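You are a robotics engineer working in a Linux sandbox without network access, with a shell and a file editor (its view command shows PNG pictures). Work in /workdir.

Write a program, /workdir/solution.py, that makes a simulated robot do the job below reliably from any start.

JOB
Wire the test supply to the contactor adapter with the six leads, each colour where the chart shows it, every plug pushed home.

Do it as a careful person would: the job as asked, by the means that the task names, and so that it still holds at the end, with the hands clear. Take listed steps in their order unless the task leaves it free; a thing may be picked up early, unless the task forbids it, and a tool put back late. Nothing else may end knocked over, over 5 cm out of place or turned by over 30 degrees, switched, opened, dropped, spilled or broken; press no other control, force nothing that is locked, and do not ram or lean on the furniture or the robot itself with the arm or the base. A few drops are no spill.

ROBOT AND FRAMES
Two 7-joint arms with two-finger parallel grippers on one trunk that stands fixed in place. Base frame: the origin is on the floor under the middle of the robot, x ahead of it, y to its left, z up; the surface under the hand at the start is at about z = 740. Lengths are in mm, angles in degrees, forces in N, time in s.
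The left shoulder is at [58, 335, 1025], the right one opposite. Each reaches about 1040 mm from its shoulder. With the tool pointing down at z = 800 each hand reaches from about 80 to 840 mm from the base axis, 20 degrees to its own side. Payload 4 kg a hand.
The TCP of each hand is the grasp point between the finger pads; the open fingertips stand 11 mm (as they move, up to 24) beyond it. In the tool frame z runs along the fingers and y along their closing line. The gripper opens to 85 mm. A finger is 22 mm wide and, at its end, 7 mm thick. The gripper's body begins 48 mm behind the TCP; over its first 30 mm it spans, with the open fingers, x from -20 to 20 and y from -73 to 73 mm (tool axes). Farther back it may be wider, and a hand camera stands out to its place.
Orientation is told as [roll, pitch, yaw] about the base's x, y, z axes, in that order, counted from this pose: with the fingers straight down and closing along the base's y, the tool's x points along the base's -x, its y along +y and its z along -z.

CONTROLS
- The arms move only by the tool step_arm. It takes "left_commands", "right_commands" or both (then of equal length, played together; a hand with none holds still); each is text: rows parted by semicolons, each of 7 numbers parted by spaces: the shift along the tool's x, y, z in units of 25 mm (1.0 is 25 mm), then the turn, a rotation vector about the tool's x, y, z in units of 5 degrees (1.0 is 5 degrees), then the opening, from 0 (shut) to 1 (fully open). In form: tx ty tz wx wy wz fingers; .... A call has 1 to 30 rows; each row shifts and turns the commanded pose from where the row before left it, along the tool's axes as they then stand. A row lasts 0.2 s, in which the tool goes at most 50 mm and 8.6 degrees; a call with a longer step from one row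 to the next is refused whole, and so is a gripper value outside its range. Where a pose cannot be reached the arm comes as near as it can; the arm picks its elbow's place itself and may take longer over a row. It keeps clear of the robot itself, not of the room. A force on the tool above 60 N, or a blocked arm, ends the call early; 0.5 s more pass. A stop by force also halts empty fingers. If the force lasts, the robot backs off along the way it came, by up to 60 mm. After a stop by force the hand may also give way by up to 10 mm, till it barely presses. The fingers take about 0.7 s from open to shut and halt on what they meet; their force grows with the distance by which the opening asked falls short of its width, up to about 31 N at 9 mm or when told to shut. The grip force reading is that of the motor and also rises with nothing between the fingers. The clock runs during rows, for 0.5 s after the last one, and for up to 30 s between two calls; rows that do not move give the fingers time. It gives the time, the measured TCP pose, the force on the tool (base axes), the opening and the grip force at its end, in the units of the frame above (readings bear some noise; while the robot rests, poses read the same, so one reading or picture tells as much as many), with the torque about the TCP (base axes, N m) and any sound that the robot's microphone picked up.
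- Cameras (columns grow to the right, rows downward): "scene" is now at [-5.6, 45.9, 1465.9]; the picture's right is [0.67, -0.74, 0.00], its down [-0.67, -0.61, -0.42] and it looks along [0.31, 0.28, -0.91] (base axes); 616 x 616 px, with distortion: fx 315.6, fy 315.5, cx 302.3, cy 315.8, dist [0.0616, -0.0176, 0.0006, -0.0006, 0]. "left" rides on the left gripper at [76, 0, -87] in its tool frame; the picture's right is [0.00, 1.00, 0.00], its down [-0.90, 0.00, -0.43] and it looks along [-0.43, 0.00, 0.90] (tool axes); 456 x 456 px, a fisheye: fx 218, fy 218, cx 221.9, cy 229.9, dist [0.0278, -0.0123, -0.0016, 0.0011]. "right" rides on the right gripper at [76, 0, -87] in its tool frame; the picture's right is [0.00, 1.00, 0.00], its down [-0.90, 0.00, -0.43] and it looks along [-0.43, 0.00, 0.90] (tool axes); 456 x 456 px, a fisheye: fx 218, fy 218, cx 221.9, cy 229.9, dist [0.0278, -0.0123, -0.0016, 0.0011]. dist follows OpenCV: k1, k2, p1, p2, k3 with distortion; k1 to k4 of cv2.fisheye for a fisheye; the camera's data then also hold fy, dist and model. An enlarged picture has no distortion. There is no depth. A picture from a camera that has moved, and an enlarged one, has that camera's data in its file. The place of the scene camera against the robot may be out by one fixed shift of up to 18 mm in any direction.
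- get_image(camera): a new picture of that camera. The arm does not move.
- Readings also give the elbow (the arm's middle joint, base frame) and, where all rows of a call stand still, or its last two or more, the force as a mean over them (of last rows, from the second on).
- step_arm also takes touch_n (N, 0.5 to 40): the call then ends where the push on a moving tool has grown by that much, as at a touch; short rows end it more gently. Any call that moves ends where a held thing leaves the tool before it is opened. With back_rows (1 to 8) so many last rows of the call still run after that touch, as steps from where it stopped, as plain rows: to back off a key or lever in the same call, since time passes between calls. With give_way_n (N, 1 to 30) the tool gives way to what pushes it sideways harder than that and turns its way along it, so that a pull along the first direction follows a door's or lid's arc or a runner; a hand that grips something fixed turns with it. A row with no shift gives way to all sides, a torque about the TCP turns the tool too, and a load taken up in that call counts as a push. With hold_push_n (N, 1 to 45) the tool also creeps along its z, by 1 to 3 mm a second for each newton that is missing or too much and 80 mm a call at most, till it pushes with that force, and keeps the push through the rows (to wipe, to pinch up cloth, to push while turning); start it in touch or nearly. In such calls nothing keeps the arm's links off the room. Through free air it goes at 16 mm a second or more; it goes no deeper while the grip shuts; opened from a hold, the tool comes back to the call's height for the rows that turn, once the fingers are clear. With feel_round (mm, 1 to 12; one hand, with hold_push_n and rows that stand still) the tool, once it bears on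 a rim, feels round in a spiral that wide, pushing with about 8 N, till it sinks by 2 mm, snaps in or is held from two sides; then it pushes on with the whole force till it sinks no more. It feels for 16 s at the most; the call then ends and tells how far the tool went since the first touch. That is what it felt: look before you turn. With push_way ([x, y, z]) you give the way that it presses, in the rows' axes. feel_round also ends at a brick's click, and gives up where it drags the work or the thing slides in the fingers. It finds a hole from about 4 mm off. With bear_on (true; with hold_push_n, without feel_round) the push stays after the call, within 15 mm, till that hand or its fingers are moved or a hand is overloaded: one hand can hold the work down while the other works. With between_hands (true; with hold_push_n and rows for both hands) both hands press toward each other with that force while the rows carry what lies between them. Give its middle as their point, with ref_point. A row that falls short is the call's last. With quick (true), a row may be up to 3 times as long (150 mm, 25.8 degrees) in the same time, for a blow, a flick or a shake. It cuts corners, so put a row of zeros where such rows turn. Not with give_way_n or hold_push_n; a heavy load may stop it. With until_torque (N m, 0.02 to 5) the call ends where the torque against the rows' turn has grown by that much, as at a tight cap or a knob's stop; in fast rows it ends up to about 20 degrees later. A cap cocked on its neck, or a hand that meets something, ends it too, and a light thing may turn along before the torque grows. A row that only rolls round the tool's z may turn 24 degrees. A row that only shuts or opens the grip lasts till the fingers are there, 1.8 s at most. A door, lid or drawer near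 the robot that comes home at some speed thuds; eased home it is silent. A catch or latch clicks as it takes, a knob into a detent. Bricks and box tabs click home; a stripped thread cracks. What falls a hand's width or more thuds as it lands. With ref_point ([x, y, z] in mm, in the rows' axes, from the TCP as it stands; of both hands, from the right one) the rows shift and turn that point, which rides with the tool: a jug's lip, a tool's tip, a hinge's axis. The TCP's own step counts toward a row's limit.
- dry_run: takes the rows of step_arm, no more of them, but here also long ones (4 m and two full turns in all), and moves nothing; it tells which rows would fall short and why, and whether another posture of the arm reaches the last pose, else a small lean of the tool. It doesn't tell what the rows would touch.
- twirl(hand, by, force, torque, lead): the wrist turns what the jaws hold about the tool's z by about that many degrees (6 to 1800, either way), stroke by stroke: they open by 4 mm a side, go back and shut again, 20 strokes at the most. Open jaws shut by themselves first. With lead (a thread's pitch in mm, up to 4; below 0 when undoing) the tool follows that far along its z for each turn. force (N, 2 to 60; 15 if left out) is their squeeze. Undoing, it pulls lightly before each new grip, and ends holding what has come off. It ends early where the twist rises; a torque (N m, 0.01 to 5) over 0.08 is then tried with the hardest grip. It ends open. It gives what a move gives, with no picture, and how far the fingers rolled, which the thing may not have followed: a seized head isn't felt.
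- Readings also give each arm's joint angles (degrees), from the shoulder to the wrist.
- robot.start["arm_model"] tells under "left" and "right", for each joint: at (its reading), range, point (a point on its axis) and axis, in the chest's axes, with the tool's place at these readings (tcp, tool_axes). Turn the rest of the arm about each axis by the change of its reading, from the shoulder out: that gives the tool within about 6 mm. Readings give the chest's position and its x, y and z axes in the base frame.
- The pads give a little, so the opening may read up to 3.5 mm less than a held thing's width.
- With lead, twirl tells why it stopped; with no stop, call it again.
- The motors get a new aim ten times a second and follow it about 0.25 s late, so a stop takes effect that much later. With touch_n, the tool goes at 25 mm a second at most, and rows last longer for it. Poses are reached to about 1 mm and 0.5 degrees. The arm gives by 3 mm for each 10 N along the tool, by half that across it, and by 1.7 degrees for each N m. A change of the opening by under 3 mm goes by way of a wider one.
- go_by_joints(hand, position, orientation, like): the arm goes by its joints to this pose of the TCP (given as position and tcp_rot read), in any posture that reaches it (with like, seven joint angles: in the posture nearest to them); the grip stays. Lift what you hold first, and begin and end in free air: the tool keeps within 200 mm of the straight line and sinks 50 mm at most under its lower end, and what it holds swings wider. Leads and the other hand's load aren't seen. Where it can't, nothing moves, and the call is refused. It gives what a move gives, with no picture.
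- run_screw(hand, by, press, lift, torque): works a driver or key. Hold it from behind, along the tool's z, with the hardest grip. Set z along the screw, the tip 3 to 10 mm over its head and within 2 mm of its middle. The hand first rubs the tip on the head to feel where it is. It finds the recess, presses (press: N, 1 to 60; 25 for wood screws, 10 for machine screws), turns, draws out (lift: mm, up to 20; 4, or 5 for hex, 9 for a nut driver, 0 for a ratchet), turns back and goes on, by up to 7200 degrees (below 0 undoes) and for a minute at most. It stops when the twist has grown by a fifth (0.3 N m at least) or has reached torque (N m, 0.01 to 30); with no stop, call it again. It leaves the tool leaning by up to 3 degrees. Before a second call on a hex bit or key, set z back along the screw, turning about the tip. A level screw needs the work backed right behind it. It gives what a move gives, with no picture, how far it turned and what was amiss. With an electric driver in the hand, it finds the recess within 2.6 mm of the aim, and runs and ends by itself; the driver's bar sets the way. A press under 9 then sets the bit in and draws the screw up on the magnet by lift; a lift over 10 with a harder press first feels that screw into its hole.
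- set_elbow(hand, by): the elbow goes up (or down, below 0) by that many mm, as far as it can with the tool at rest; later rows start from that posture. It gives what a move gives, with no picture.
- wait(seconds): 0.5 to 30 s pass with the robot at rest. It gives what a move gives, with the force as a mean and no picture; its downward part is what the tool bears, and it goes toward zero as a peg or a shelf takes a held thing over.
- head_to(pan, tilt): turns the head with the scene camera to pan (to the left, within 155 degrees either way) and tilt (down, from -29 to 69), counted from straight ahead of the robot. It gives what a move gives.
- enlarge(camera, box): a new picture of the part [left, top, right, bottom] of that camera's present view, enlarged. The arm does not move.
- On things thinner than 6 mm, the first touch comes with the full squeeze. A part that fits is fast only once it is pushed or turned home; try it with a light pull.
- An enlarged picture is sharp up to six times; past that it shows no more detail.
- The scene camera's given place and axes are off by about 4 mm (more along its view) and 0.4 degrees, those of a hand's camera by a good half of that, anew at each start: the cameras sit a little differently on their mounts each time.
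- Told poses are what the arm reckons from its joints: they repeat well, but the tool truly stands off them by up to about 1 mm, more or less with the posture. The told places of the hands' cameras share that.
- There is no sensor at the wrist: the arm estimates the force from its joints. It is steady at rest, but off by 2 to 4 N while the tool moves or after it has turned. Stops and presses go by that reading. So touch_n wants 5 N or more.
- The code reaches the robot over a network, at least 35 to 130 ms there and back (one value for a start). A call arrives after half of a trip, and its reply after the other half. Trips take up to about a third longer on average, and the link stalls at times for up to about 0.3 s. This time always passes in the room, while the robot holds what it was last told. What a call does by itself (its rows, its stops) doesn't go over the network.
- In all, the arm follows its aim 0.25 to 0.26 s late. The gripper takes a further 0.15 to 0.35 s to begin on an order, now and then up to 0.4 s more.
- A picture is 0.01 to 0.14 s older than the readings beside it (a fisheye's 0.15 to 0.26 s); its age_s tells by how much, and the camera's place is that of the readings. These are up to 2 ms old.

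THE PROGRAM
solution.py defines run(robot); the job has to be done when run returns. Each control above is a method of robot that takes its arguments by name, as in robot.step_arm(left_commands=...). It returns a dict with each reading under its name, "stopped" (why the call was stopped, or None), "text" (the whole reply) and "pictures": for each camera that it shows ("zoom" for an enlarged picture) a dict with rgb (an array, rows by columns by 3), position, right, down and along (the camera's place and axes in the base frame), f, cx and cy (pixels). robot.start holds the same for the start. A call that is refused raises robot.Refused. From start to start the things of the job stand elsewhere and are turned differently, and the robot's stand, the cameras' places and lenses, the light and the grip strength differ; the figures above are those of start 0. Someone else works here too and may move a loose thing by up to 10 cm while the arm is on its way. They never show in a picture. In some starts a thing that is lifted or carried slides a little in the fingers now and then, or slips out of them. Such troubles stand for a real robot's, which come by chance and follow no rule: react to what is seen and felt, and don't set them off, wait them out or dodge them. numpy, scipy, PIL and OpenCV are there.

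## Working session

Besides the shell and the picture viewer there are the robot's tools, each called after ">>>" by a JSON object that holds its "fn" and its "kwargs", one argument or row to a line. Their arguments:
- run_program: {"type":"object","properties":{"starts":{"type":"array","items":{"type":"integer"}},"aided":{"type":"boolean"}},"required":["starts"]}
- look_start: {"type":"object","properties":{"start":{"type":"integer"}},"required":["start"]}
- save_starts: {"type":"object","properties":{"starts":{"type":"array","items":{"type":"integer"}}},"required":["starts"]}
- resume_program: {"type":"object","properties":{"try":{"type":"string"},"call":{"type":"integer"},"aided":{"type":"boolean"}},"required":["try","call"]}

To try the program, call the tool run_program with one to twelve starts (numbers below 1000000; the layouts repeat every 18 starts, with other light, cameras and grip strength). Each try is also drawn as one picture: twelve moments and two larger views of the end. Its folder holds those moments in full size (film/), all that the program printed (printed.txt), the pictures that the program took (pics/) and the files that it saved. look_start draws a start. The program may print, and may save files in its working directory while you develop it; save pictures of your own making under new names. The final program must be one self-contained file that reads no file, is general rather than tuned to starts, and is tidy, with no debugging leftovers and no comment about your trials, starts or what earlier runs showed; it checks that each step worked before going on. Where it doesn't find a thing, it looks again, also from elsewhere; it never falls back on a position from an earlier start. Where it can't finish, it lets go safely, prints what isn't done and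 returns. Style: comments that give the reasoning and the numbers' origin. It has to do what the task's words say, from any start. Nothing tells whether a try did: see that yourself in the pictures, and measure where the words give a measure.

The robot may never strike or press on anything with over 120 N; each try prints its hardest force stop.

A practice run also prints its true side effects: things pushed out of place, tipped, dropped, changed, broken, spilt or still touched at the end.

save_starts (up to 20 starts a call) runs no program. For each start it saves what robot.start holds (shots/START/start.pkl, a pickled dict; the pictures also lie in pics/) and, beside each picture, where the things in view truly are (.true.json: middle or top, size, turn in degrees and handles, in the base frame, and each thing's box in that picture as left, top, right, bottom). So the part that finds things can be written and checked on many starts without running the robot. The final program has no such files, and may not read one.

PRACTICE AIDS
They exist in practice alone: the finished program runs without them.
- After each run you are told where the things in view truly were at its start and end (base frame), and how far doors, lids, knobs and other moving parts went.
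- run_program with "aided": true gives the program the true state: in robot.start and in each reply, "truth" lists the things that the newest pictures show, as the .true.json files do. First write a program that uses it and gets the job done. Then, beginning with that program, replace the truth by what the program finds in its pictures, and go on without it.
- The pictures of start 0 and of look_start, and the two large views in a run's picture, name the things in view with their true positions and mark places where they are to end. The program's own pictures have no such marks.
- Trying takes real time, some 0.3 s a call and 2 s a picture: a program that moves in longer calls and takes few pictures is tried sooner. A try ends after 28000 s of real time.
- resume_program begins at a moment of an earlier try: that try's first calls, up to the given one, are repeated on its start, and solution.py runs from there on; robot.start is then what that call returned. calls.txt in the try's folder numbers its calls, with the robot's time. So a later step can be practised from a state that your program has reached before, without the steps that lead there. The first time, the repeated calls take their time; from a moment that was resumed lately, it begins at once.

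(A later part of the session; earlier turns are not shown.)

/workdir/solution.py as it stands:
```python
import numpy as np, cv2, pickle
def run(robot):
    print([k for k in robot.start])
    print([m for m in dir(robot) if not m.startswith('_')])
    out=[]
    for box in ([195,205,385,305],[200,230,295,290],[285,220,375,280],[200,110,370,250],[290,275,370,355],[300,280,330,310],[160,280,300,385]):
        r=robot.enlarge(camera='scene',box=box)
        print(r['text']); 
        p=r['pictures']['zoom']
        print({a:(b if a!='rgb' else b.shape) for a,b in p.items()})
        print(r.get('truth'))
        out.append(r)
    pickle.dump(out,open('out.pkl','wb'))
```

>>> {"fn": "run_program", "kwargs": {
  "starts": [14],
  "aided": true
}}

```text
start 14: the program ran to its end; ended at 0 s after 7 calls; force stops 0; side effects: none; picture: runs/002_start14/film.png
truly, at the start (base frame, mm): red lead middle [275.0, 273.0, 743.0]; red plug middle [381.0, 245.0, 746.0], turned -117.0 degrees; red plug middle [361.0, 205.0, 746.0], turned -117.0 degrees; grey lead middle [291.0, 116.0, 743.0]; grey plug middle [398.0, 140.0, 746.0], turned -89.0 degrees; grey plug middle [399.0, 96.0, 746.0], turned -89.0 degrees; green lead middle [261.0, 36.0, 743.0]; green plug middle [370.0, 51.0, 746.0], turned -93.0 degrees; green plug middle [367.0, 7.0, 746.0], turned -93.0 degrees; brown lead middle [314.0, -72.0, 743.0]; brown plug middle [422.0, -52.0, 746.0], turned -91.0 degrees; brown plug middle [421.0, -96.0, 746.0], turned -91.0 degrees; blue lead middle [317.0, -137.0, 743.0]; blue plug middle [427.0, -135.0, 746.0], turned -100.0 degrees; blue plug middle [419.0, -178.0, 746.0], turned -100.0 degrees; black lead middle [291.0, -297.0, 743.0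]
truly, at the end (base frame, mm): red lead middle [275.0, 273.0, 743.0]; red plug middle [381.0, 245.0, 746.0], turned -117.0 degrees; red plug middle [361.0, 205.0, 746.0], turned -117.0 degrees; grey lead middle [291.0, 116.0, 743.0]; grey plug middle [398.0, 140.0, 746.0], turned -89.0 degrees; grey plug middle [399.0, 96.0, 746.0], turned -89.0 degrees; green lead middle [261.0, 36.0, 743.0]; green plug middle [370.0, 51.0, 746.0], turned -93.0 degrees; green plug middle [367.0, 7.0, 746.0], turned -93.0 degrees; brown lead middle [314.0, -72.0, 743.0]; brown plug middle [422.0, -52.0, 746.0], turned -91.0 degrees; brown plug middle [421.0, -96.0, 746.0], turned -91.0 degrees; blue lead middle [317.0, -137.0, 743.0]; blue plug middle [427.0, -135.0, 746.0], turned -100.0 degrees; blue plug middle [419.0, -178.0, 746.0], turned -100.0 degrees; black lead middle [291.0, -297.0, 743.0]
 0.12, 'rgb': (616, 616, 3)}
[{'name': 'red lead', 'centre': [275.0, 273.0, 743.0], 'corners': [[211.0, 289.0, 742.0], [337.0, 218.0, 746.0], [357.0, 257.0, 746.0], [226.0, 317.0, 742.0]], 'top_z': 746.0}, {'name': 'red plug', 'centre': [381.0, 245.0, 746.0], 'size': [13.0, 13.0, 58.0], 'yaw': -117.0, 'tilt': 90, 'foot_top_z': [740.0, 753.0]}, {'name': 'red plug', 'centre': [361.0, 205.0, 746.0], 'size': [13.0, 13.0, 58.0], 'yaw': -117.0, 'tilt': 90, 'foot_top_z': [740.0, 753.0]}, {'name': 'grey lead', 'centre': [291.0, 116.0, 743.0], 'corners': [[225.0, 127.0, 742.0], [227.0, 98.0, 742.0], [372.0, 96.0, 746.0], [371.0, 140.0, 746.0]], 'top_z': 746.0}, {'name': 'grey plug', 'centre': [398.0, 140.0, 746.0], 'size': [13.0, 13.0, 58.0], 'yaw': -89.0, 'tilt': 90, 'foot_top_z': [740.0, 753.0]}, {'name': 'grey plug', 'centre': [399.0, 96.0, 746.0], 'size': [13.0, 13.0, 58.0], 'yaw': -89.0,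 'tilt': 90, 'foot_top_z': [740.0, 753.0]}, {'name': 'green lead', 'centre': [261.0, 36.0, 743.0], 'corners': [[197.0, 23.0, 742.0], [340.0, 9.0, 746.0], [343.0, 53.0, 746.0], [197.0, 57.0, 742.0]], 'top_z': 746.0}, {'name': 'green plug', 'centre': [370.0, 51.0, 746.0], 'size': [13.0, 13.0, 58.0], 'yaw': -93.0, 'tilt': 90, 'foot_top_z': [740.0, 753.0]}, {'name': 'green plug', 'centre': [367.0, 7.0, 746.0], 'size': [13.0, 13.0, 58.0], 'yaw': -93.0, 'tilt': 90, 'foot_top_z': [740.0, 753.0]}, {'name': 'brown lead', 'centre': [314.0, -72.0, 743.0], 'corners': [[247.0, -84.0, 742.0], [394.0, -95.0, 746.0], [395.0, -51.0, 746.0], [249.0, -53.0, 742.0]], 'top_z': 746.0}, {'name': 'brown plug', 'centre': [422.0, -52.0, 746.0], 'size': [13.0, 13.0, 58.0], 'yaw': -91.0, 'tilt': 90, 'foot_top_z': [740.0, 753.0]}, {'name': 'brown plug', 'centre': [421.0, -96.0, 746.0], 'size': [13.0, 13.0, 58.0], 'yaw': -91.0, 'tilt': 90, 'foot_top_z': [740.0, 753.0]}, {'name': 'blue lead', 'centre': [317.0, -137.0, 743.0], 'corners': [[250.0, -142.0, 742.0], [392.0, -173.0, 746.0], [400.0, -130.0, 746.0], [254.0, -113.0, 742.0]], 'top_z': 746.0}, {'name': 'blue plug', 'centre': [427.0, -135.0, 746.0], 'size': [13.0, 13.0, 58.0], 'yaw': -100.0, 'tilt': 90, 'foot_top_z': [740.0, 753.0]}, {'name': 'blue plug', 'centre': [419.0, -178.0, 746.0], 'size': [13.0, 13.0, 58.0], 'yaw': -100.0, 'tilt': 90, 'foot_top_z': [740.0, 753.0]}, {'name': 'black lead', 'centre': [291.0, -297.0, 743.0], 'corners': [[224.0, -295.0, 742.0], [229.0, -325.0, 742.0], [375.0, -299.0, 746.0], [364.0, -256.0, 746.0]], 'top_z': 746.0}]
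```

```bash
cd /workdir; ls -R runs | head -50; cut -c1-600 runs/002_start14/printed.txt | head -20; cat runs/002_start14/calls.txt; python3 -c "
import cv2,glob,numpy as np
fs=sorted(glob.glob('runs/002_start14/pics/*zoom*.png'))
print(fs)
ims=[cv2.imread(f) for f in fs]
print([i.shape for i in ims])
def pad(i):
    o=np.zeros((616,616,3),np.uint8); o[:i.shape[0],:i.shape[1]]=i; return o
ims=[pad(i) for i in ims]
cv2.imwrite('tmp/a.png',np.vstack([np.hstack(ims[:3]),np.hstack(ims[3:6])]))
"
```

```text
runs:
002_start14

runs/002_start14:
calls.txt
film
film.png
out.pkl
pics
printed.txt
solution.py

runs/002_start14/film:
00_0s.png
01_0s.png
02_0s.png
03_0s.png
04_0s.png
05_0s.png
06_0s.png
07_0s.png
08_0s.png
09_0s.png
10_0s.png
11_0s.png

runs/002_start14/pics:
000_left.json
000_left.png
000_right.json
000_right.png
000_scene.json
000_scene.png
001_zoom.json
001_zoom.png
002_zoom.json
002_zoom.png
003_zoom.json
003_zoom.png
004_zoom.json
004_zoom.png
005_zoom.json
005_zoom.png
006_zoom.json
006_zoom.png
007_zoom.json
007_zoom.png
['stopped', 'text', 'time', 'left_position', 'left_tcp_rot', 'left_force', 'left_torque', 'left_gripper_width', 'left_finger_force', 'left_joint angles', 'left_elbow', 'right_position', 'right_tcp_rot', 'right_force', 'right_torque', 'right_gripper_width', 'right_finger_force', 'right_joint angles', 'right_elbow', 'chest position', 'chest axes', 'head pan, tilt', 'truth', 'pictures', 'arm_model']
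['Refused', 'start']
3.26 times; it has an f, cx and cy of its own
{'position': array([  13.1,   -5.9, 1466.7]), 'right': array([-0.0855, -0.9963,  0.    ]), 'down': array([-0.9005,  0.0773, -0.4279]), 'along': array([ 0.4263, -0.0366, -0.9038]), 'f': 939.0, 'cx': 347.2, 'cy': 504.8, 'age_s': 0.106, 'rgb': (616, 616, 3)}
[{'name': 'red lead', 'centre': [275.0, 273.0, 743.0], 'corners': [[211.0, 289.0, 742.0], [337.0, 218.0, 746.0], [357.0, 257.0, 746.0], [226.0, 317.0, 742.0]], 'top_z': 746.0}, {'name': 'red plug', 'centre': [381.0, 245.0, 746.0], 'size': [13.0, 13.0, 58.0], 'yaw': -117.0, 'tilt': 90, 'foot_top_z': [740.0, 753.0]}, {'name': 'red plug', 'centre': [361.0, 205.0, 746.0], 'size': [13.0, 13.0, 58.0], 'yaw': -117.0, 'tilt': 90, 'foot_top_z': [740.0, 753.0]}, {'name': 'grey lead', 'centre': [291.0, 116.0, 743.0], 'corners': [[225.0, 127.0, 742.0], [227.0, 98.0, 742.0], [372.0, 96.0, 746.0], [371.0, 1
6.54 times; it has an f, cx and cy of its own
{'position': array([  13.1,   -6. , 1466.7]), 'right': array([-0.0857, -0.9963,  0.    ]), 'down': array([-0.9005,  0.0774, -0.4279]), 'along': array([ 0.4263, -0.0366, -0.9038]), 'f': 1881.1, 'cx': 663.3, 'cy': 671.0, 'age_s': 0.123, 'rgb': (616, 616, 3)}
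[{'name': 'red lead', 'centre': [275.0, 273.0, 743.0], 'corners': [[211.0, 289.0, 742.0], [337.0, 218.0, 746.0], [357.0, 257.0, 746.0], [226.0, 317.0, 742.0]], 'top_z': 746.0}, {'name': 'red plug', 'centre': [381.0, 245.0, 746.0], 'size': [13.0, 13.0, 58.0], 'yaw': -117.0, 'tilt': 90, 'foot_top_z': [740.0, 753.0]}, {'name': 'red plug', 'centre': [361.0, 205.0, 746.0], 'size': [13.0, 13.0, 58.0], 'yaw': -117.0, 'tilt': 90, 'foot_top_z': [740.0, 753.0]}, {'name': 'grey lead', 'centre': [291.0, 116.0, 743.0], 'corners': [[225.0, 127.0, 742.0], [227.0, 98.0, 742.0], [372.0, 96.0, 746.0], [371.0, 1
6.87 times; it has an f, cx and cy of its own
{'position': array([  13.1,   -6. , 1466.7]), 'right': array([-0.0857, -0.9963,  0.    ]), 'down': array([-0.9005,  0.0775, -0.4279]), 'along': array([ 0.4263, -0.0366, -0.9038]), 'f': 1977.0, 'cx': 118.4, 'cy': 757.7, 'age_s': 0.106, 'rgb': (616, 616, 3)}
[{'name': 'red lead', 'centre': [275.0, 273.0, 743.0], 'corners': [[211.0, 289.0, 742.0], [337.0, 218.0, 746.0], [357.0, 257.0, 746.0], [226.0, 317.0, 742.0]], 'top_z': 746.0}, {'name': 'red plug', 'centre': [381.0, 245.0, 746.0], 'size': [13.0, 13.0, 58.0], 'yaw': -117.0, 'tilt': 90, 'foot_top_z': [740.0, 753.0]}, {'name': 'red plug', 'centre': [361.0, 205.0, 746.0], 'size': [13.0, 13.0, 58.0], 'yaw': -117.0, 'tilt': 90, 'foot_top_z': [740.0, 753.0]}, {'name': 'grey lead', 'centre': [291.0, 116.0, 743.0], 'corners': [[225.0, 127.0, 742.0], [227.0, 98.0, 742.0], [372.0, 96.0, 746.0], [371.0, 1
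3.66 times; it has an f, cx and cy of its own
{'position': array([  13.1,   -6. , 1466.7]), 'right': array([-0.0857, -0.9963,  0.    ]), 'down': array([-0.9005,  0.0775, -0.4279]), 'along': array([ 0.4263, -0.0367, -0.9038]), 'f': 1051.3, 'cx': 369.8, 'cy': 794.2, 'age_s': 0.113, 'rgb': (616, 616, 3)}
[{'name': 'red lead', 'centre': [275.0, 273.0, 743.0], 'corners': [[211.0, 289.0, 742.0], [337.0, 218.0, 746.0], [357.0, 257.0, 746.0], [226.0, 317.0, 742.0]], 'top_z': 746.0}, {'name': 'red plug', 'centre': [381.0, 245.0, 746.0], 'size': [13.0, 13.0, 58.0], 'yaw': -117.0, 'tilt': 90, 'foot_top_z': [740.0, 753.0]}, {'name': 'red plug', 'centre': [361.0, 205.0, 746.0], 'size': [13.0, 13.0, 58.0], 'yaw': -117.0, 'tilt': 90, 'foot_top_z': [740.0, 753.0]}, {'name': 'grey lead', 'centre': [291.0, 116.0, 743.0], 'corners': [[225.0, 127.0, 742.0], [227.0, 98.0, 742.0], [372.0, 96.0, 746.0], [371.0, 1
7.71 times; it has an f, cx and cy of its own
{'position': array([  13.1,   -6. , 1466.7]), 'right': array([-0.0857, -0.9963,  0.    ]), 'down': array([-0.9005,  0.0774, -0.4279]), 'along': array([ 0.4263, -0.0367, -0.9038]), 'f': 2216.6, 'cx': 95.2, 'cy': 314.2, 'age_s': 0.13, 'rgb': (616, 616, 3)}
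[{'name': 'red lead', 'centre': [275.0, 273.0, 743.0], 'corners': [[211.0, 289.0, 742.0], [337.0, 218.0, 746.0], [357.0, 257.0, 746.0], [226.0, 317.0, 742.0]], 'top_z': 746.0}, {'name': 'red plug', 'centre': [381.0, 245.0, 746.0], 'size': [13.0, 13.0, 58.0], 'yaw': -117.0, 'tilt': 90, 'foot_top_z': [740.0, 753.0]}, {'name': 'red plug', 'centre': [361.0, 205.0, 746.0], 'size': [13.0, 13.0, 58.0], 'yaw': -117.0, 'tilt': 90, 'foot_top_z': [740.0, 753.0]}, {'name': 'grey lead', 'centre': [291.0, 116.0, 743.0], 'corners': [[225.0, 127.0, 742.0], [227.0, 98.0, 742.0], [372.0, 96.0, 746.0], [371.0, 1
16.30 times; it has an f, cx and cy of its own
{'position': array([  13.1,   -6. , 1466.7]), 'right': array([-0.0857, -0.9963,  0.    ]), 'down': array([-0.9005,  0.0774, -0.4279]), 'along': array([ 0.4263, -0.0367, -0.9038]), 'f': 4687.1, 'cx': 100.6, 'cy': 646.7, 'age_s': 0.113, 'rgb': (616, 616, 3)}
[{'name': 'red lead', 'centre': [275.0, 273.0, 743.0], 'corners': [[211.0, 289.0, 742.0], [337.0, 218.0, 746.0], [357.0, 257.0, 746.0], [226.0, 317.0, 742.0]], 'top_z': 746.0}, {'name': 'red plug', 'centre': [381.0, 245.0, 746.0], 'size': [13.0, 13.0, 58.0], 'yaw': -117.0, 'tilt': 90, 'foot_top_z': [740.0, 753.0]}, {'name': 'red plug', 'centre': [361.0, 205.0, 746.0], 'size': [13.0, 13.0, 58.0], 'yaw': -117.0, 'tilt': 90, 'foot_top_z': [740.0, 753.0]}, {'name': 'grey lead', 'centre': [291.0, 116.0, 743.0], 'corners': [[225.0, 127.0, 742.0], [227.0, 98.0, 742.0], [372.0, 96.0, 746.0], [371.0, 1
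1 0.0 s enlarge
2 0.1 s enlarge
3 0.1 s enlarge
4 0.2 s enlarge
5 0.2 s enlarge
6 0.3 s enlarge
7 0.3 s enlarge
['runs/002_start14/pics/001_zoom.png', 'runs/002_start14/pics/002_zoom.png', 'runs/002_start14/pics/003_zoom.png', 'runs/002_start14/pics/004_zoom.png', 'runs/002_start14/pics/005_zoom.png', 'runs/002_start14/pics/006_zoom.png', 'runs/002_start14/pics/007_zoom.png']
[(616, 616, 3), (616, 616, 3), (616, 616, 3), (616, 616, 3), (616, 616, 3), (616, 616, 3), (616, 616, 3)]
```

View /workdir/tmp/a.png

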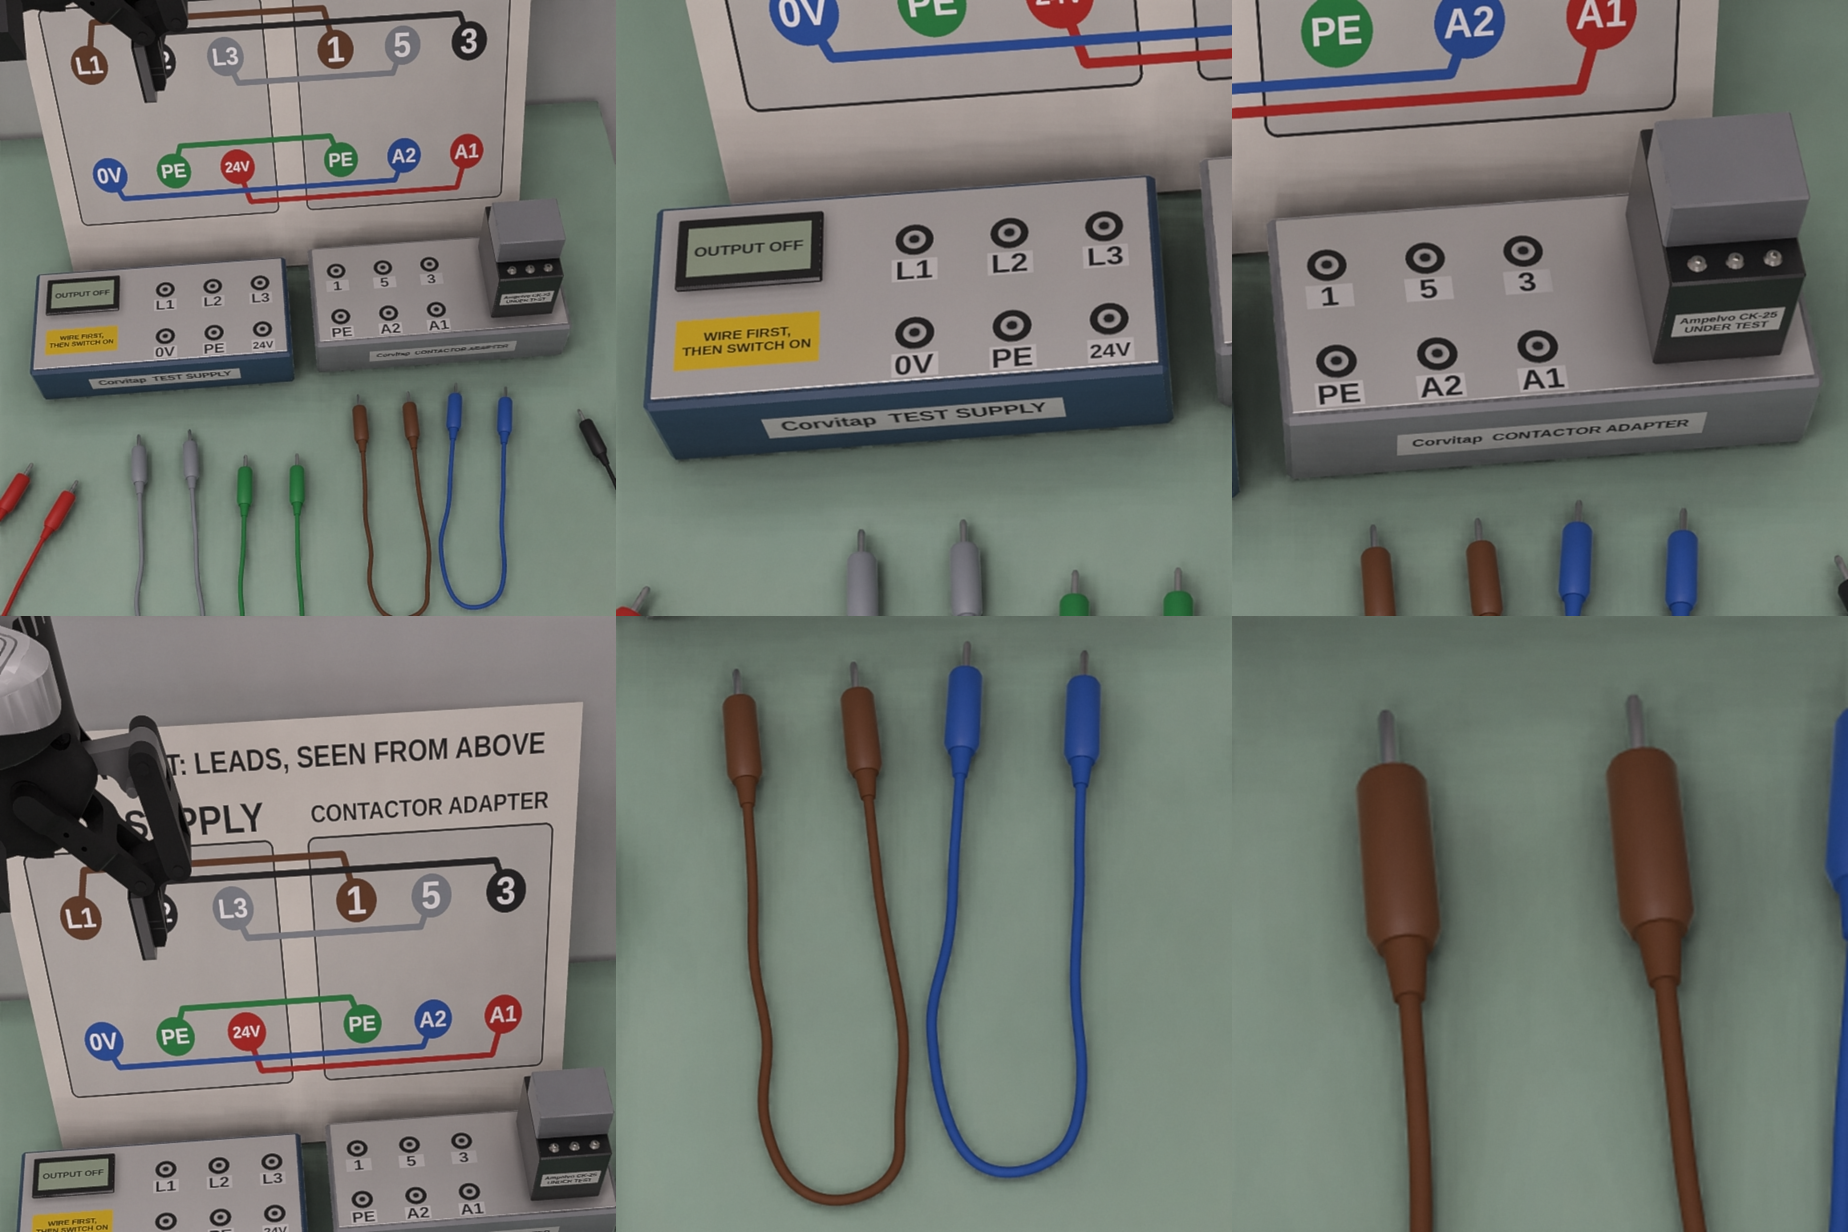

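```bash
cd /workdir; mkdir -p dev; cat > dev/lib0.py <<'EOF'
import numpy as np, cv2, pickle, time
from scipy.spatial.transform import Rotation as Rot
R0=np.diag([-1.,1.,-1.])
UP=np.array([0,0,1.])
def unit(v): 
    v=np.asarray(v,float); return v/np.linalg.norm(v)
def rpy2R(rpy): return Rot.from_euler('xyz',rpy,degrees=True).as_matrix()@R0
def R2rpy(R): return Rot.from_matrix(R@R0).as_euler('xyz',degrees=True)
def rot(axis,deg): return Rot.from_rotvec(unit(axis)*np.radians(deg)).as_matrix()
def frame(z,x):
    z=unit(z); x=np.asarray(x,float); x=unit(x-z*(x@z)); return np.column_stack([x,np.cross(z,x),z])
def project(pic,P):
    P=np.atleast_2d(P)-pic['position']
    c=np.stack([P@pic['right'],P@pic['down'],P@pic['along']],1)
    m=pic.get('model')
    if m=='fisheye':
        r=np.hypot(c[:,0],c[:,1])+1e-9; th=np.arctan2(r,c[:,2]); k=pic['dist']
        td=th*(1+k[0]*th**2+k[1]*th**4+k[2]*th**6+k[3]*th**8)
        xy=c[:,:2]*(td/r)[:,None]
    else:
        xy=c[:,:2]/c[:,2:]
        if m=='radial':
            k=pic['dist']; x,y=xy.T; r2=x*x+y*y; g=1+k[0]*r2+k[1]*r2**2+k[4]*r2**3
            xy=np.stack([x*g+2*k[2]*x*y+k[3]*(r2+2*x*x),y*g+k[2]*(r2+2*y*y)+2*k[3]*x*y],1)
    return xy*[pic['f'],pic.get('fy',pic['f'])]+[pic['cx'],pic['cy']]
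def rays(pic,uv):
    uv=np.atleast_2d(np.asarray(uv,float))
    K=np.array([[pic['f'],0,pic['cx']],[0,pic.get('fy',pic['f']),pic['cy']],[0,0,1.]])
    m=pic.get('model')
    if m=='fisheye': xy=cv2.fisheye.undistortPoints(uv[:,None],K,np.array(pic['dist']))[:,0]
    elif m=='radial': xy=cv2.undistortPoints(uv[:,None],K,np.array(pic['dist']))[:,0]
    else: xy=(uv-K[:2,2])/[K[0,0],K[1,1]]
    d=xy[:,:1]*pic['right']+xy[:,1:]*pic['down']+pic['along']
    return d/np.linalg.norm(d,axis=1,keepdims=True)
def onplane(pic,uv,z):
    d=rays(pic,uv); o=np.array(pic['position']); return o+d*((z-o[2])/d[:,2:])
class Bot:
    def __init__(s,robot):
        s.r=robot; s.last=robot.start; s.log=[]; s.grip={h:min(1,robot.start[h+'_gripper_width']/85) if robot.start[h+'_finger_force']<5 else 0 for h in('left','right')}
        s.t0=time.time()
    def pose(s,h): return np.array(s.last[h+'_position']),rpy2R(s.last[h+'_tcp_rot'])
    def note(s,r,h,tag=''):
        s.last=r
        print(f"[{time.time()-s.t0:.0f}|{r['time']}] {tag} {h} p{r[h+'_position']} r{r[h+'_tcp_rot']} F{r[h+'_force']} w{r[h+'_gripper_width']} g{r[h+'_finger_force']} q{np.round(r[h+'_joint angles']).astype(int).tolist()} stop={r['stopped']} pics={list(r.get('pictures',{}))}")
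    def rows(s,h,way,step=45,turn=8):
        p,R=s.pose(h); rows=[]
        for p1,R1 in way:
            p1=np.asarray(p1,float)
            w=Rot.from_matrix(R.T@R1).as_rotvec()
            n=int(max(1,np.ceil(np.linalg.norm(p1-p)/step),np.ceil(np.degrees(np.linalg.norm(w))/turn)))
            d=(p1-p)/n; dR=Rot.from_rotvec(w/n).as_matrix()
            for i in range(n):
                rows.append([*(R.T@d/25),*(np.degrees(w)/n/5),s.grip[h]]); R=R@dR
            p=p1
        return rows
    def txt(s,rows): return ';'.join(' '.join(f'{v:.5f}' for v in r) for r in rows)
    def move(s,h,way,step=45,turn=8,tag='move',**kw):
        rows=s.rows(h,way,step,turn)
        for i in range(0,len(rows),30):
            r=s.r.step_arm(**{h+'_commands':s.txt(rows[i:i+30])},**kw); s.note(r,h,tag)
            if r['stopped']: break
        p,R=s.pose(h)
        print('    err',np.round(p-way[-1][0],1),round(np.degrees(Rot.from_matrix(R.T@way[-1][1]).magnitude()),1))
        return r
    def fingers(s,h,mm,n=1):
        s.grip[h]=mm/85
        r=s.r.step_arm(**{h+'_commands':s.txt([[0]*6+[mm/85]]*n)}); s.note(r,h,'fingers'); return r
    def joints(s,h,p,R,like=None):
        kw={} if like is None else {'like':[float(v) for v in like]}
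        r=s.r.go_by_joints(hand=h,position=[float(v) for v in p],orientation=[float(v) for v in R2rpy(R)],**kw); s.note(r,h,'joints'); return r
    def pic(s,c,tag=''):
        r=s.r.get_image(camera=c); p=dict(r['pictures'][c]); p['tag']=tag; p['cam']=c; p['truth']=r.get('truth'); p['state']={k:v for k,v in s.last.items() if k not in('pictures','text','truth')}; s.log.append(p); return p
    def zoom(s,c,box,tag=''):
        r=s.r.enlarge(camera=c,box=[int(round(v)) for v in box]); p=dict(r['pictures']['zoom']); p['tag']=tag; p['cam']=c; p['truth']=r.get('truth'); p['state']={k:v for k,v in s.last.items() if k not in('pictures','text','truth')}; s.log.append(p); return p
    def camnow(s,c):
        pic=dict(s.r.start['pictures'][c]) if c in s.r.start.get('pictures',{}) else None
        if c=='scene': return pic or s.pic('scene')
        p,R=s.pose(c)
        return dict(position=p+R@[76,0,-87],right=R@[0,1,0],down=R@[-.903,0,-.429],along=R@[-.429,0,.903],f=218,cx=228,cy=228,dist=[.0278,-.0123,-.0016,.0011],model='fisheye')
    def look(s,c,P,rad,tag=''):
        cam=s.camnow(c); uv=project(cam,P)[0]; h=rad/np.linalg.norm(np.array(P)-cam['position'])*cam['f']
        N=616 if c=='scene' else 456
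        uv=np.clip(uv,h,N-h)
        return s.zoom(c,[uv[0]-h,uv[1]-h,uv[0]+h,uv[1]+h],tag)
    def save(s): pickle.dump(s.log,open('log.pkl','wb'))
EOF
cat > dev/mont.py <<'EOF'
import sys,pickle,cv2,numpy as np,glob
def mont(ims,cols=4,size=456,out='tmp/a.png',labels=None):
    t=[]
    for k,i in enumerate(ims):
        f=size/max(i.shape[:2]); i=cv2.resize(i,None,fx=f,fy=f,interpolation=cv2.INTER_AREA)
        o=np.zeros((size,size,3),np.uint8); o[:i.shape[0],:i.shape[1]]=i[:size,:size]
        cv2.putText(o,str(labels[k]) if labels else str(k),(4,16),0,0.55,(0,255,255),2); t.append(o)
    while len(t)%cols: t.append(np.zeros_like(t[0]))
    cv2.imwrite(out,np.vstack([np.hstack(t[i:i+cols]) for i in range(0,len(t),cols)]))
if __name__=='__main__':
    d=sorted(glob.glob('runs/%03d_*'%int(sys.argv[1])))[0]
    L=pickle.load(open(d+'/log.pkl','rb'))
    idx=eval(sys.argv[2]) if len(sys.argv)>2 and sys.argv[2] else range(len(L))
    mont([L[i]['rgb'][...,::-1].copy() for i in idx],int(sys.argv[3]) if len(sys.argv)>3 else 4,int(sys.argv[4]) if len(sys.argv)>4 else 456,labels=[f"{i} {L[i]['tag']}" for i in idx])
EOF
cat > dev/e1.py <<'EOF'
def run(robot):
    b=Bot(robot)
    try:
        # camera straight down: tool tilted so
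        def campose(C,along,back):
            Rc=frame(along,back)  # z along, x toward tool +x
            R=Rc@rot([0,1,0],25.4)
            return np.array(C)-R@[76,0,-87],R
        D=rpy2R([0,0,0])
        for y in (60,-40):
            b.move('left',[([490,y,880],D)])
            b.pic('left'); b.look('left',[515,50,780],75); b.look('left',[515,-80,780],75)
        b.move('left',[([450,-120,880],D)])
        b.pic('left'); b.look('left',[515,50,780],75); b.look('left',[515,-80,780],75)
        b.move('left',[([450,60,1000],D)])
        b.fingers('left',13)
        b.look('scene',[450,60,1080],150)
        p,R=campose([450,-280,1080],[0,1,0],[0,0,1])
        b.joints('right',p,R)
        b.look('right',[450,60,1100],130,'side')
        b.look('right',[450,60,1020],50,'side')
        b.move('left',[([450,60,1000],rpy2R([0,0,-90]))])
        b.look('right',[450,60,1100],130,'back')
        b.look('right',[450,60,1020],50,'back')
        b.fingers('left',32)
        b.look('right',[450,60,1100],130,'back')
        print(b.last['text'])
    finally: b.save()
EOF
cat dev/lib0.py dev/e1.py > solution.py
```

```text
(no output)
```

>>> {"fn": "run_program", "kwargs": {
  "starts": [14],
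  "aided": true
}}

```text
start 14: the program crashed; ended at 8 s after 16 calls; force stops 0; side effects: none; picture: runs/003_start14/film.png
truly, at the start (base frame, mm): red lead middle [275.0, 273.0, 743.0]; red plug middle [381.0, 245.0, 746.0], turned -117.0 degrees; red plug middle [361.0, 205.0, 746.0], turned -117.0 degrees; grey lead middle [291.0, 116.0, 743.0]; grey plug middle [398.0, 140.0, 746.0], turned -89.0 degrees; grey plug middle [399.0, 96.0, 746.0], turned -89.0 degrees; green lead middle [261.0, 36.0, 743.0]; green plug middle [370.0, 51.0, 746.0], turned -93.0 degrees; green plug middle [367.0, 7.0, 746.0], turned -93.0 degrees; brown lead middle [314.0, -72.0, 743.0]; brown plug middle [422.0, -52.0, 746.0], turned -91.0 degrees; brown plug middle [421.0, -96.0, 746.0], turned -91.0 degrees; blue lead middle [317.0, -137.0, 743.0]; blue plug middle [427.0, -135.0, 746.0], turned -100.0 degrees; blue plug middle [419.0, -178.0, 746.0], turned -100.0 degrees; black lead middle [291.0, -297.0, 743.0]
truly, at the end (base frame, mm): red lead middle [275.0, 273.0, 743.0]; red plug middle [381.0, 245.0, 746.0], turned -117.0 degrees; red plug middle [361.0, 205.0, 746.0], turned -117.0 degrees; grey lead middle [291.0, 116.0, 743.0]; grey plug middle [398.0, 140.0, 746.0], turned -89.0 degrees; grey plug middle [399.0, 96.0, 746.0], turned -89.0 degrees; green lead middle [261.0, 36.0, 743.0]; green plug middle [370.0, 51.0, 746.0], turned -93.0 degrees; green plug middle [367.0, 7.0, 746.0], turned -93.0 degrees; brown lead middle [314.0, -72.0, 743.0]; brown plug middle [422.0, -52.0, 746.0], turned -91.0 degrees; brown plug middle [421.0, -96.0, 746.0], turned -91.0 degrees; blue lead middle [317.0, -137.0, 743.0]; blue plug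 middle [427.0, -135.0, 746.0], turned -100.0 degrees; blue plug middle [419.0, -178.0, 746.0], turned -100.0 degrees; black lead middle [291.0, -297.0, 743.0]
[2|1.8] move left p[490.0, 59.6, 879.5] r[0.1, 0.1, 0.0] F[-0.3, 0.9, -0.2] w85.2 g0.1 q[18, 38, -22, 87, 16, 58, 135] stop=None pics=[]
    err [ 0.  -0.4 -0.5] 0.1
[7|3.0] move left p[490.4, -40.1, 880.0] r[0.2, 0.1, 0.1] F[-0.5, 0.3, -0.6] w85.2 g0.1 q[30, 45, -20, 73, 16, 65, 128] stop=None pics=[]
    err [ 0.4 -0.1  0. ] 0.2
[11|4.3] move left p[449.5, -120.2, 881.0] r[-0.3, -0.4, 0.0] F[0.2, 0.4, 0.4] w85.2 g0.1 q[39, 48, -20, 67, 17, 68, 120] stop=None pics=[]
    err [-0.5 -0.2  1. ] 0.5
[16|6.0] move left p[450.4, 60.4, 999.6] r[-0.1, 0.1, -0.2] F[1.1, 0.0, -0.4] w85.2 g0.0 q[19, 27, -24, 83, 11, 73, 136] stop=None pics=[]
    err [ 0.4  0.4 -0.4] 0.2
[18|7.6] fingers left p[450.4, 59.9, 999.8] r[0.0, 0.2, -0.1] F[0.8, 0.0, -0.4] w13.2 g0.0 q[19, 27, -24, 83, 11, 73, 136] stop=None pics=[]
Traceback (most recent call last):
  File "solution.py", line 104, in run
    b.joints('right',p,R)
    ~~~~~~~~^^^^^^^^^^^^^
  File "solution.py", line 70, in joints
    r=s.r.go_by_joints(hand=h,position=[float(v) for v in p],orientation=[float(v) for v in R2rpy(R)],**kw); s.note(r,h,'joints'); return r
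Refused: it found no way there; nothing moved
```

```bash
cd /workdir; python3 dev/mont.py 3 "" 4
```

```text
(no output)
```

View /workdir/tmp/a.png

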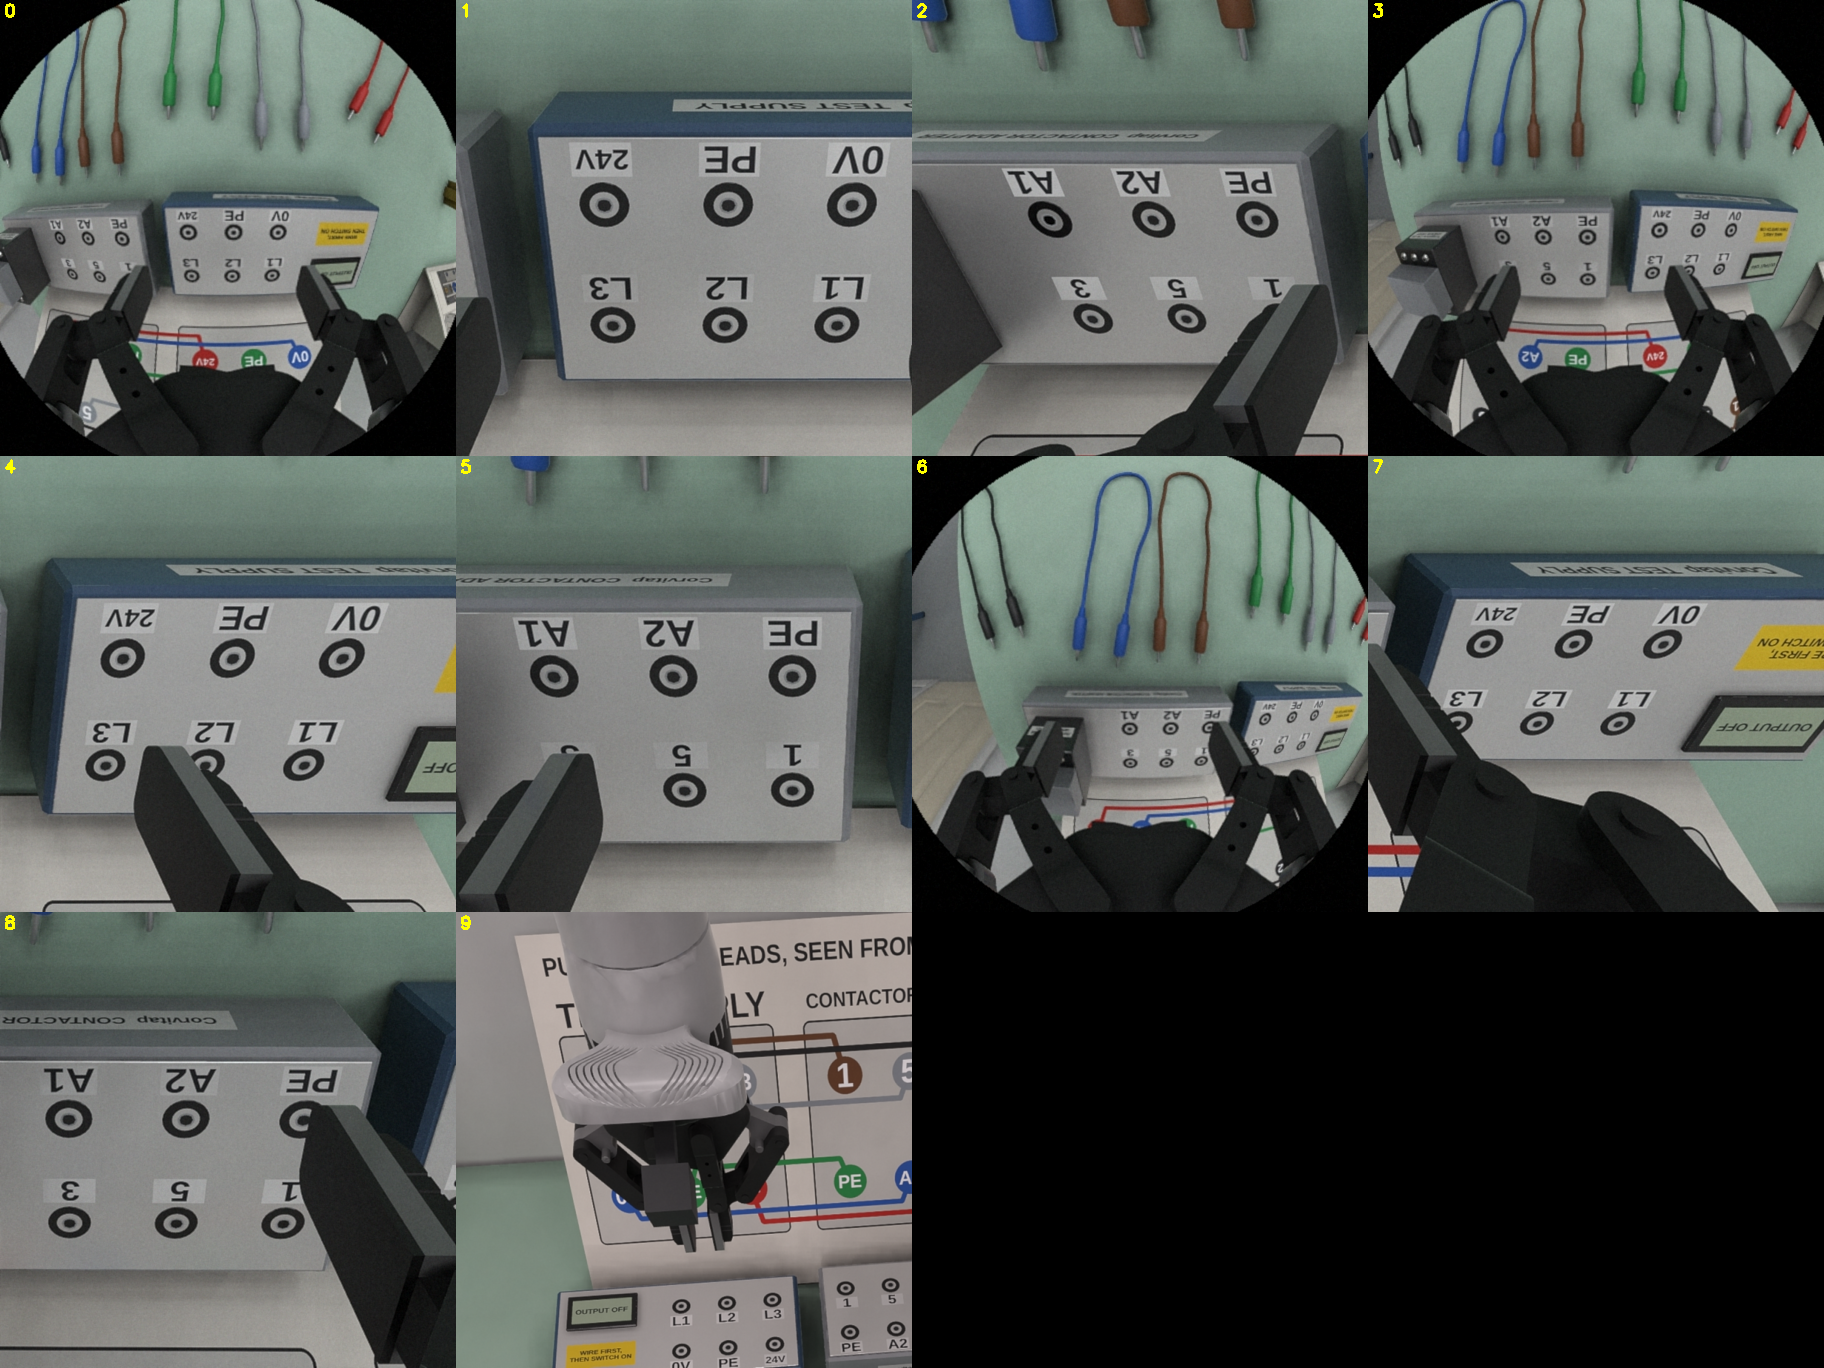

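```bash
cd /workdir; cat > dev/a1.py <<'EOF'
import sys; sys.path.insert(0,'dev')
from lib0 import *
np.set_printoptions(precision=1,suppress=True,linewidth=200)
L=pickle.load(open('runs/003_start14/log.pkl','rb'))
def rings(pic):
    g=cv2.GaussianBlur(cv2.cvtColor(pic['rgb'],cv2.COLOR_RGB2GRAY),(0,0),1)
    cs,h=cv2.findContours((g<80).astype(np.uint8),cv2.RETR_TREE,cv2.CHAIN_APPROX_NONE)
    out=[]
    for c,k in zip(cs,h[0]):
        if len(c)<60 or k[2]<0 or h[0][k[2]][2]<0: continue
        e=cv2.fitEllipse(c)
        if abs(cv2.contourArea(c)/(np.pi/4*e[1][0]*e[1][1])-1)<.02: out.append(e)
    return out
def tri(obs):
    A=np.zeros((3,3));b=np.zeros(3)
    for pic,uv in obs:
        d=rays(pic,uv)[0]; M=np.eye(3)-np.outer(d,d); A+=M; b+=M@pic['position']
    P=np.linalg.solve(A,b)
    return P,[round(float(np.linalg.norm(np.cross(P-pic['position'],rays(pic,uv)[0]))),2) for pic,uv in obs]
if __name__=='__main__':
    G=[]
    for i in (1,2,4,5,7,8):
        for e in rings(L[i]):
            P=onplane(L[i],e[0],785)[0]
            for g in G:
                if np.linalg.norm(g[0]-P)<15: g[1].append((L[i],e[0])); break
            else: G.append([P,[(L[i],e[0])],e])
    for g in G:
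        if len(g[1])>1:
            P,r=tri(g[1]); pic=g[1][0][0]; print(P,r,max(g[2][1])*((P-pic['position'])@pic['along'])/pic['f'])
    S=[r['pictures']['zoom'] for r in pickle.load(open('runs/002_start14/out.pkl','rb'))]
    z=P[2]
    print('supply sockets',onplane(S[1],[(298,240),(488,226),(298,332),(493,319)],z))
    print('supply top',onplane(S[1],[(42,210),(538,176),(28,403),(555,365)],z))
    print('adapter sockets',onplane(S[2],[(94,265),(291,251),(104,361),(305,346)],z))
    print('adapter top',onplane(S[2],[(37,222),(52,418),(586,378)],z),'contactor foot',onplane(S[2],[(424,362),(548,353)],z))
    for zz in (840,850,860,870): print('contactor top',zz,onplane(S[2],[(420,121),(558,113),(432,207),(577,197)],zz).tolist())
    print('chart foot',onplane(S[0],[(73,265),(517,235)],740))
    print(tri([(S[2],(432,207)),(L[3],(1405-1368,281))]),tri([(S[2],(420,121)),(L[3],(1420-1368,318))]))
    print('24V',tri([(S[0],(237,166)),(L[0],(205,361)),(L[3],(1654-1368,356))]))
    print('0V',tri([(S[0],(110,175)),(L[0],(299,356))]))
    print('A2',tri([(S[0],(403,155)),(L[3],(1530-1368,357))]))
EOF
python3 dev/a1.py
```

```text
[551.7 111.4 787.9] [0.91, 0.99, 0.33] 16.357453778675556
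[552.1  69.7 788.3] [0.44, 0.44] 16.147646060048643
[552.7  27.4 786.7] [0.89, 0.89] 16.425072664197177
[501.8 111.4 787.5] [0.82, 0.94, 0.4] 16.58847884520056
[501.8  69.5 787.6] [0.82, 0.97, 0.38] 16.293141673125998
[501.8  27.5 787.8] [0.84, 0.98, 0.38] 16.435636377610756
[557.7 -82.8 788.6] [0.52, 0.9, 0.55] 17.39725607217995
[ 557.6 -124.   788.8] [0.24, 0.24] 18.116542467472275
[509.2 -41.8 785.8] [0.2, 0.2] 17.49654811971635
[507.8 -82.8 788.5] [0.46, 0.84, 0.47] 18.057247721942556
[ 507.6 -124.4  789. ] [0.49, 0.84, 0.45] 19.366860826782087
[555.  -41.8 791.3] [0.24, 0.24] 15.798348128755604
supply sockets [[557.3 110.6 791.3]
 [557.8  25.9 791.3]
 [507.5 110.8 791.3]
 [507.1  26.1 791.3]]
supply top [[583.9 225.2 791.3]
 [584.1   2.  791.3]
 [480.7 225.5 791.3]
 [480.8   0.6 791.3]]
adapter sockets [[ 565.3  -43.   791.3]
 [ 565.6 -128.   791.3]
 [ 514.8  -43.1  791.3]
 [ 515.2 -127.7  791.3]]
adapter top [[ 590.7  -20.2  791.3]
 [ 488.1  -19.4  791.3]
 [ 489.  -242.   791.3]] contactor foot [[ 502.8 -176.1  791.3]
 [ 503.  -228.6  791.3]]
contactor top 840 [[588.4544214639623, -180.71590874301432, 840.0], [587.8406136311459, -238.3958516722645, 840.0], [543.1010356911229, -178.70850435375453, 840.0], [543.1809511705969, -238.02755277144732, 840.0]]
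contactor top 850 [[579.2737222224757, -177.92803721368585, 850.0], [578.6697086745295, -234.68760447787702, 850.0], [534.6440221967696, -175.95266416939592, 850.0], [534.7226624970594, -234.32518237458365, 850.0]]
contactor top 860 [[570.0930229809892, -175.1401656843574, 860.0], [569.4988037179131, -230.97935728348952, 860.0], [526.1870087024163, -173.1968239850373, 860.0], [526.2643738235219, -230.62281197771995, 860.0]]
contactor top 870 [[560.9123237395025, -172.35229415502894, 870.0], [560.3278987612968, -227.27111008910202, 870.0], [517.7299952080629, -170.44098380067865, 870.0], [517.8060851499844, -226.92044158085628, 870.0]]
chart foot [[ 636.2  208.7  740. ]
 [ 636.2 -228.3  740. ]]
(array([ 497. , -165.3,  886.2]), [5.34, 5.34]) (array([ 533.8, -167.8,  888.7]), [7.58, 7.58])
24V (array([666. ,  39.6, 819.9]), [2.93, 1.79, 3.1])
0V (array([667.8, 157.4, 819.2]), [2.44, 2.44])
A2 (array([ 674.3, -117.2,  814.3]), [2.64, 2.64])
```

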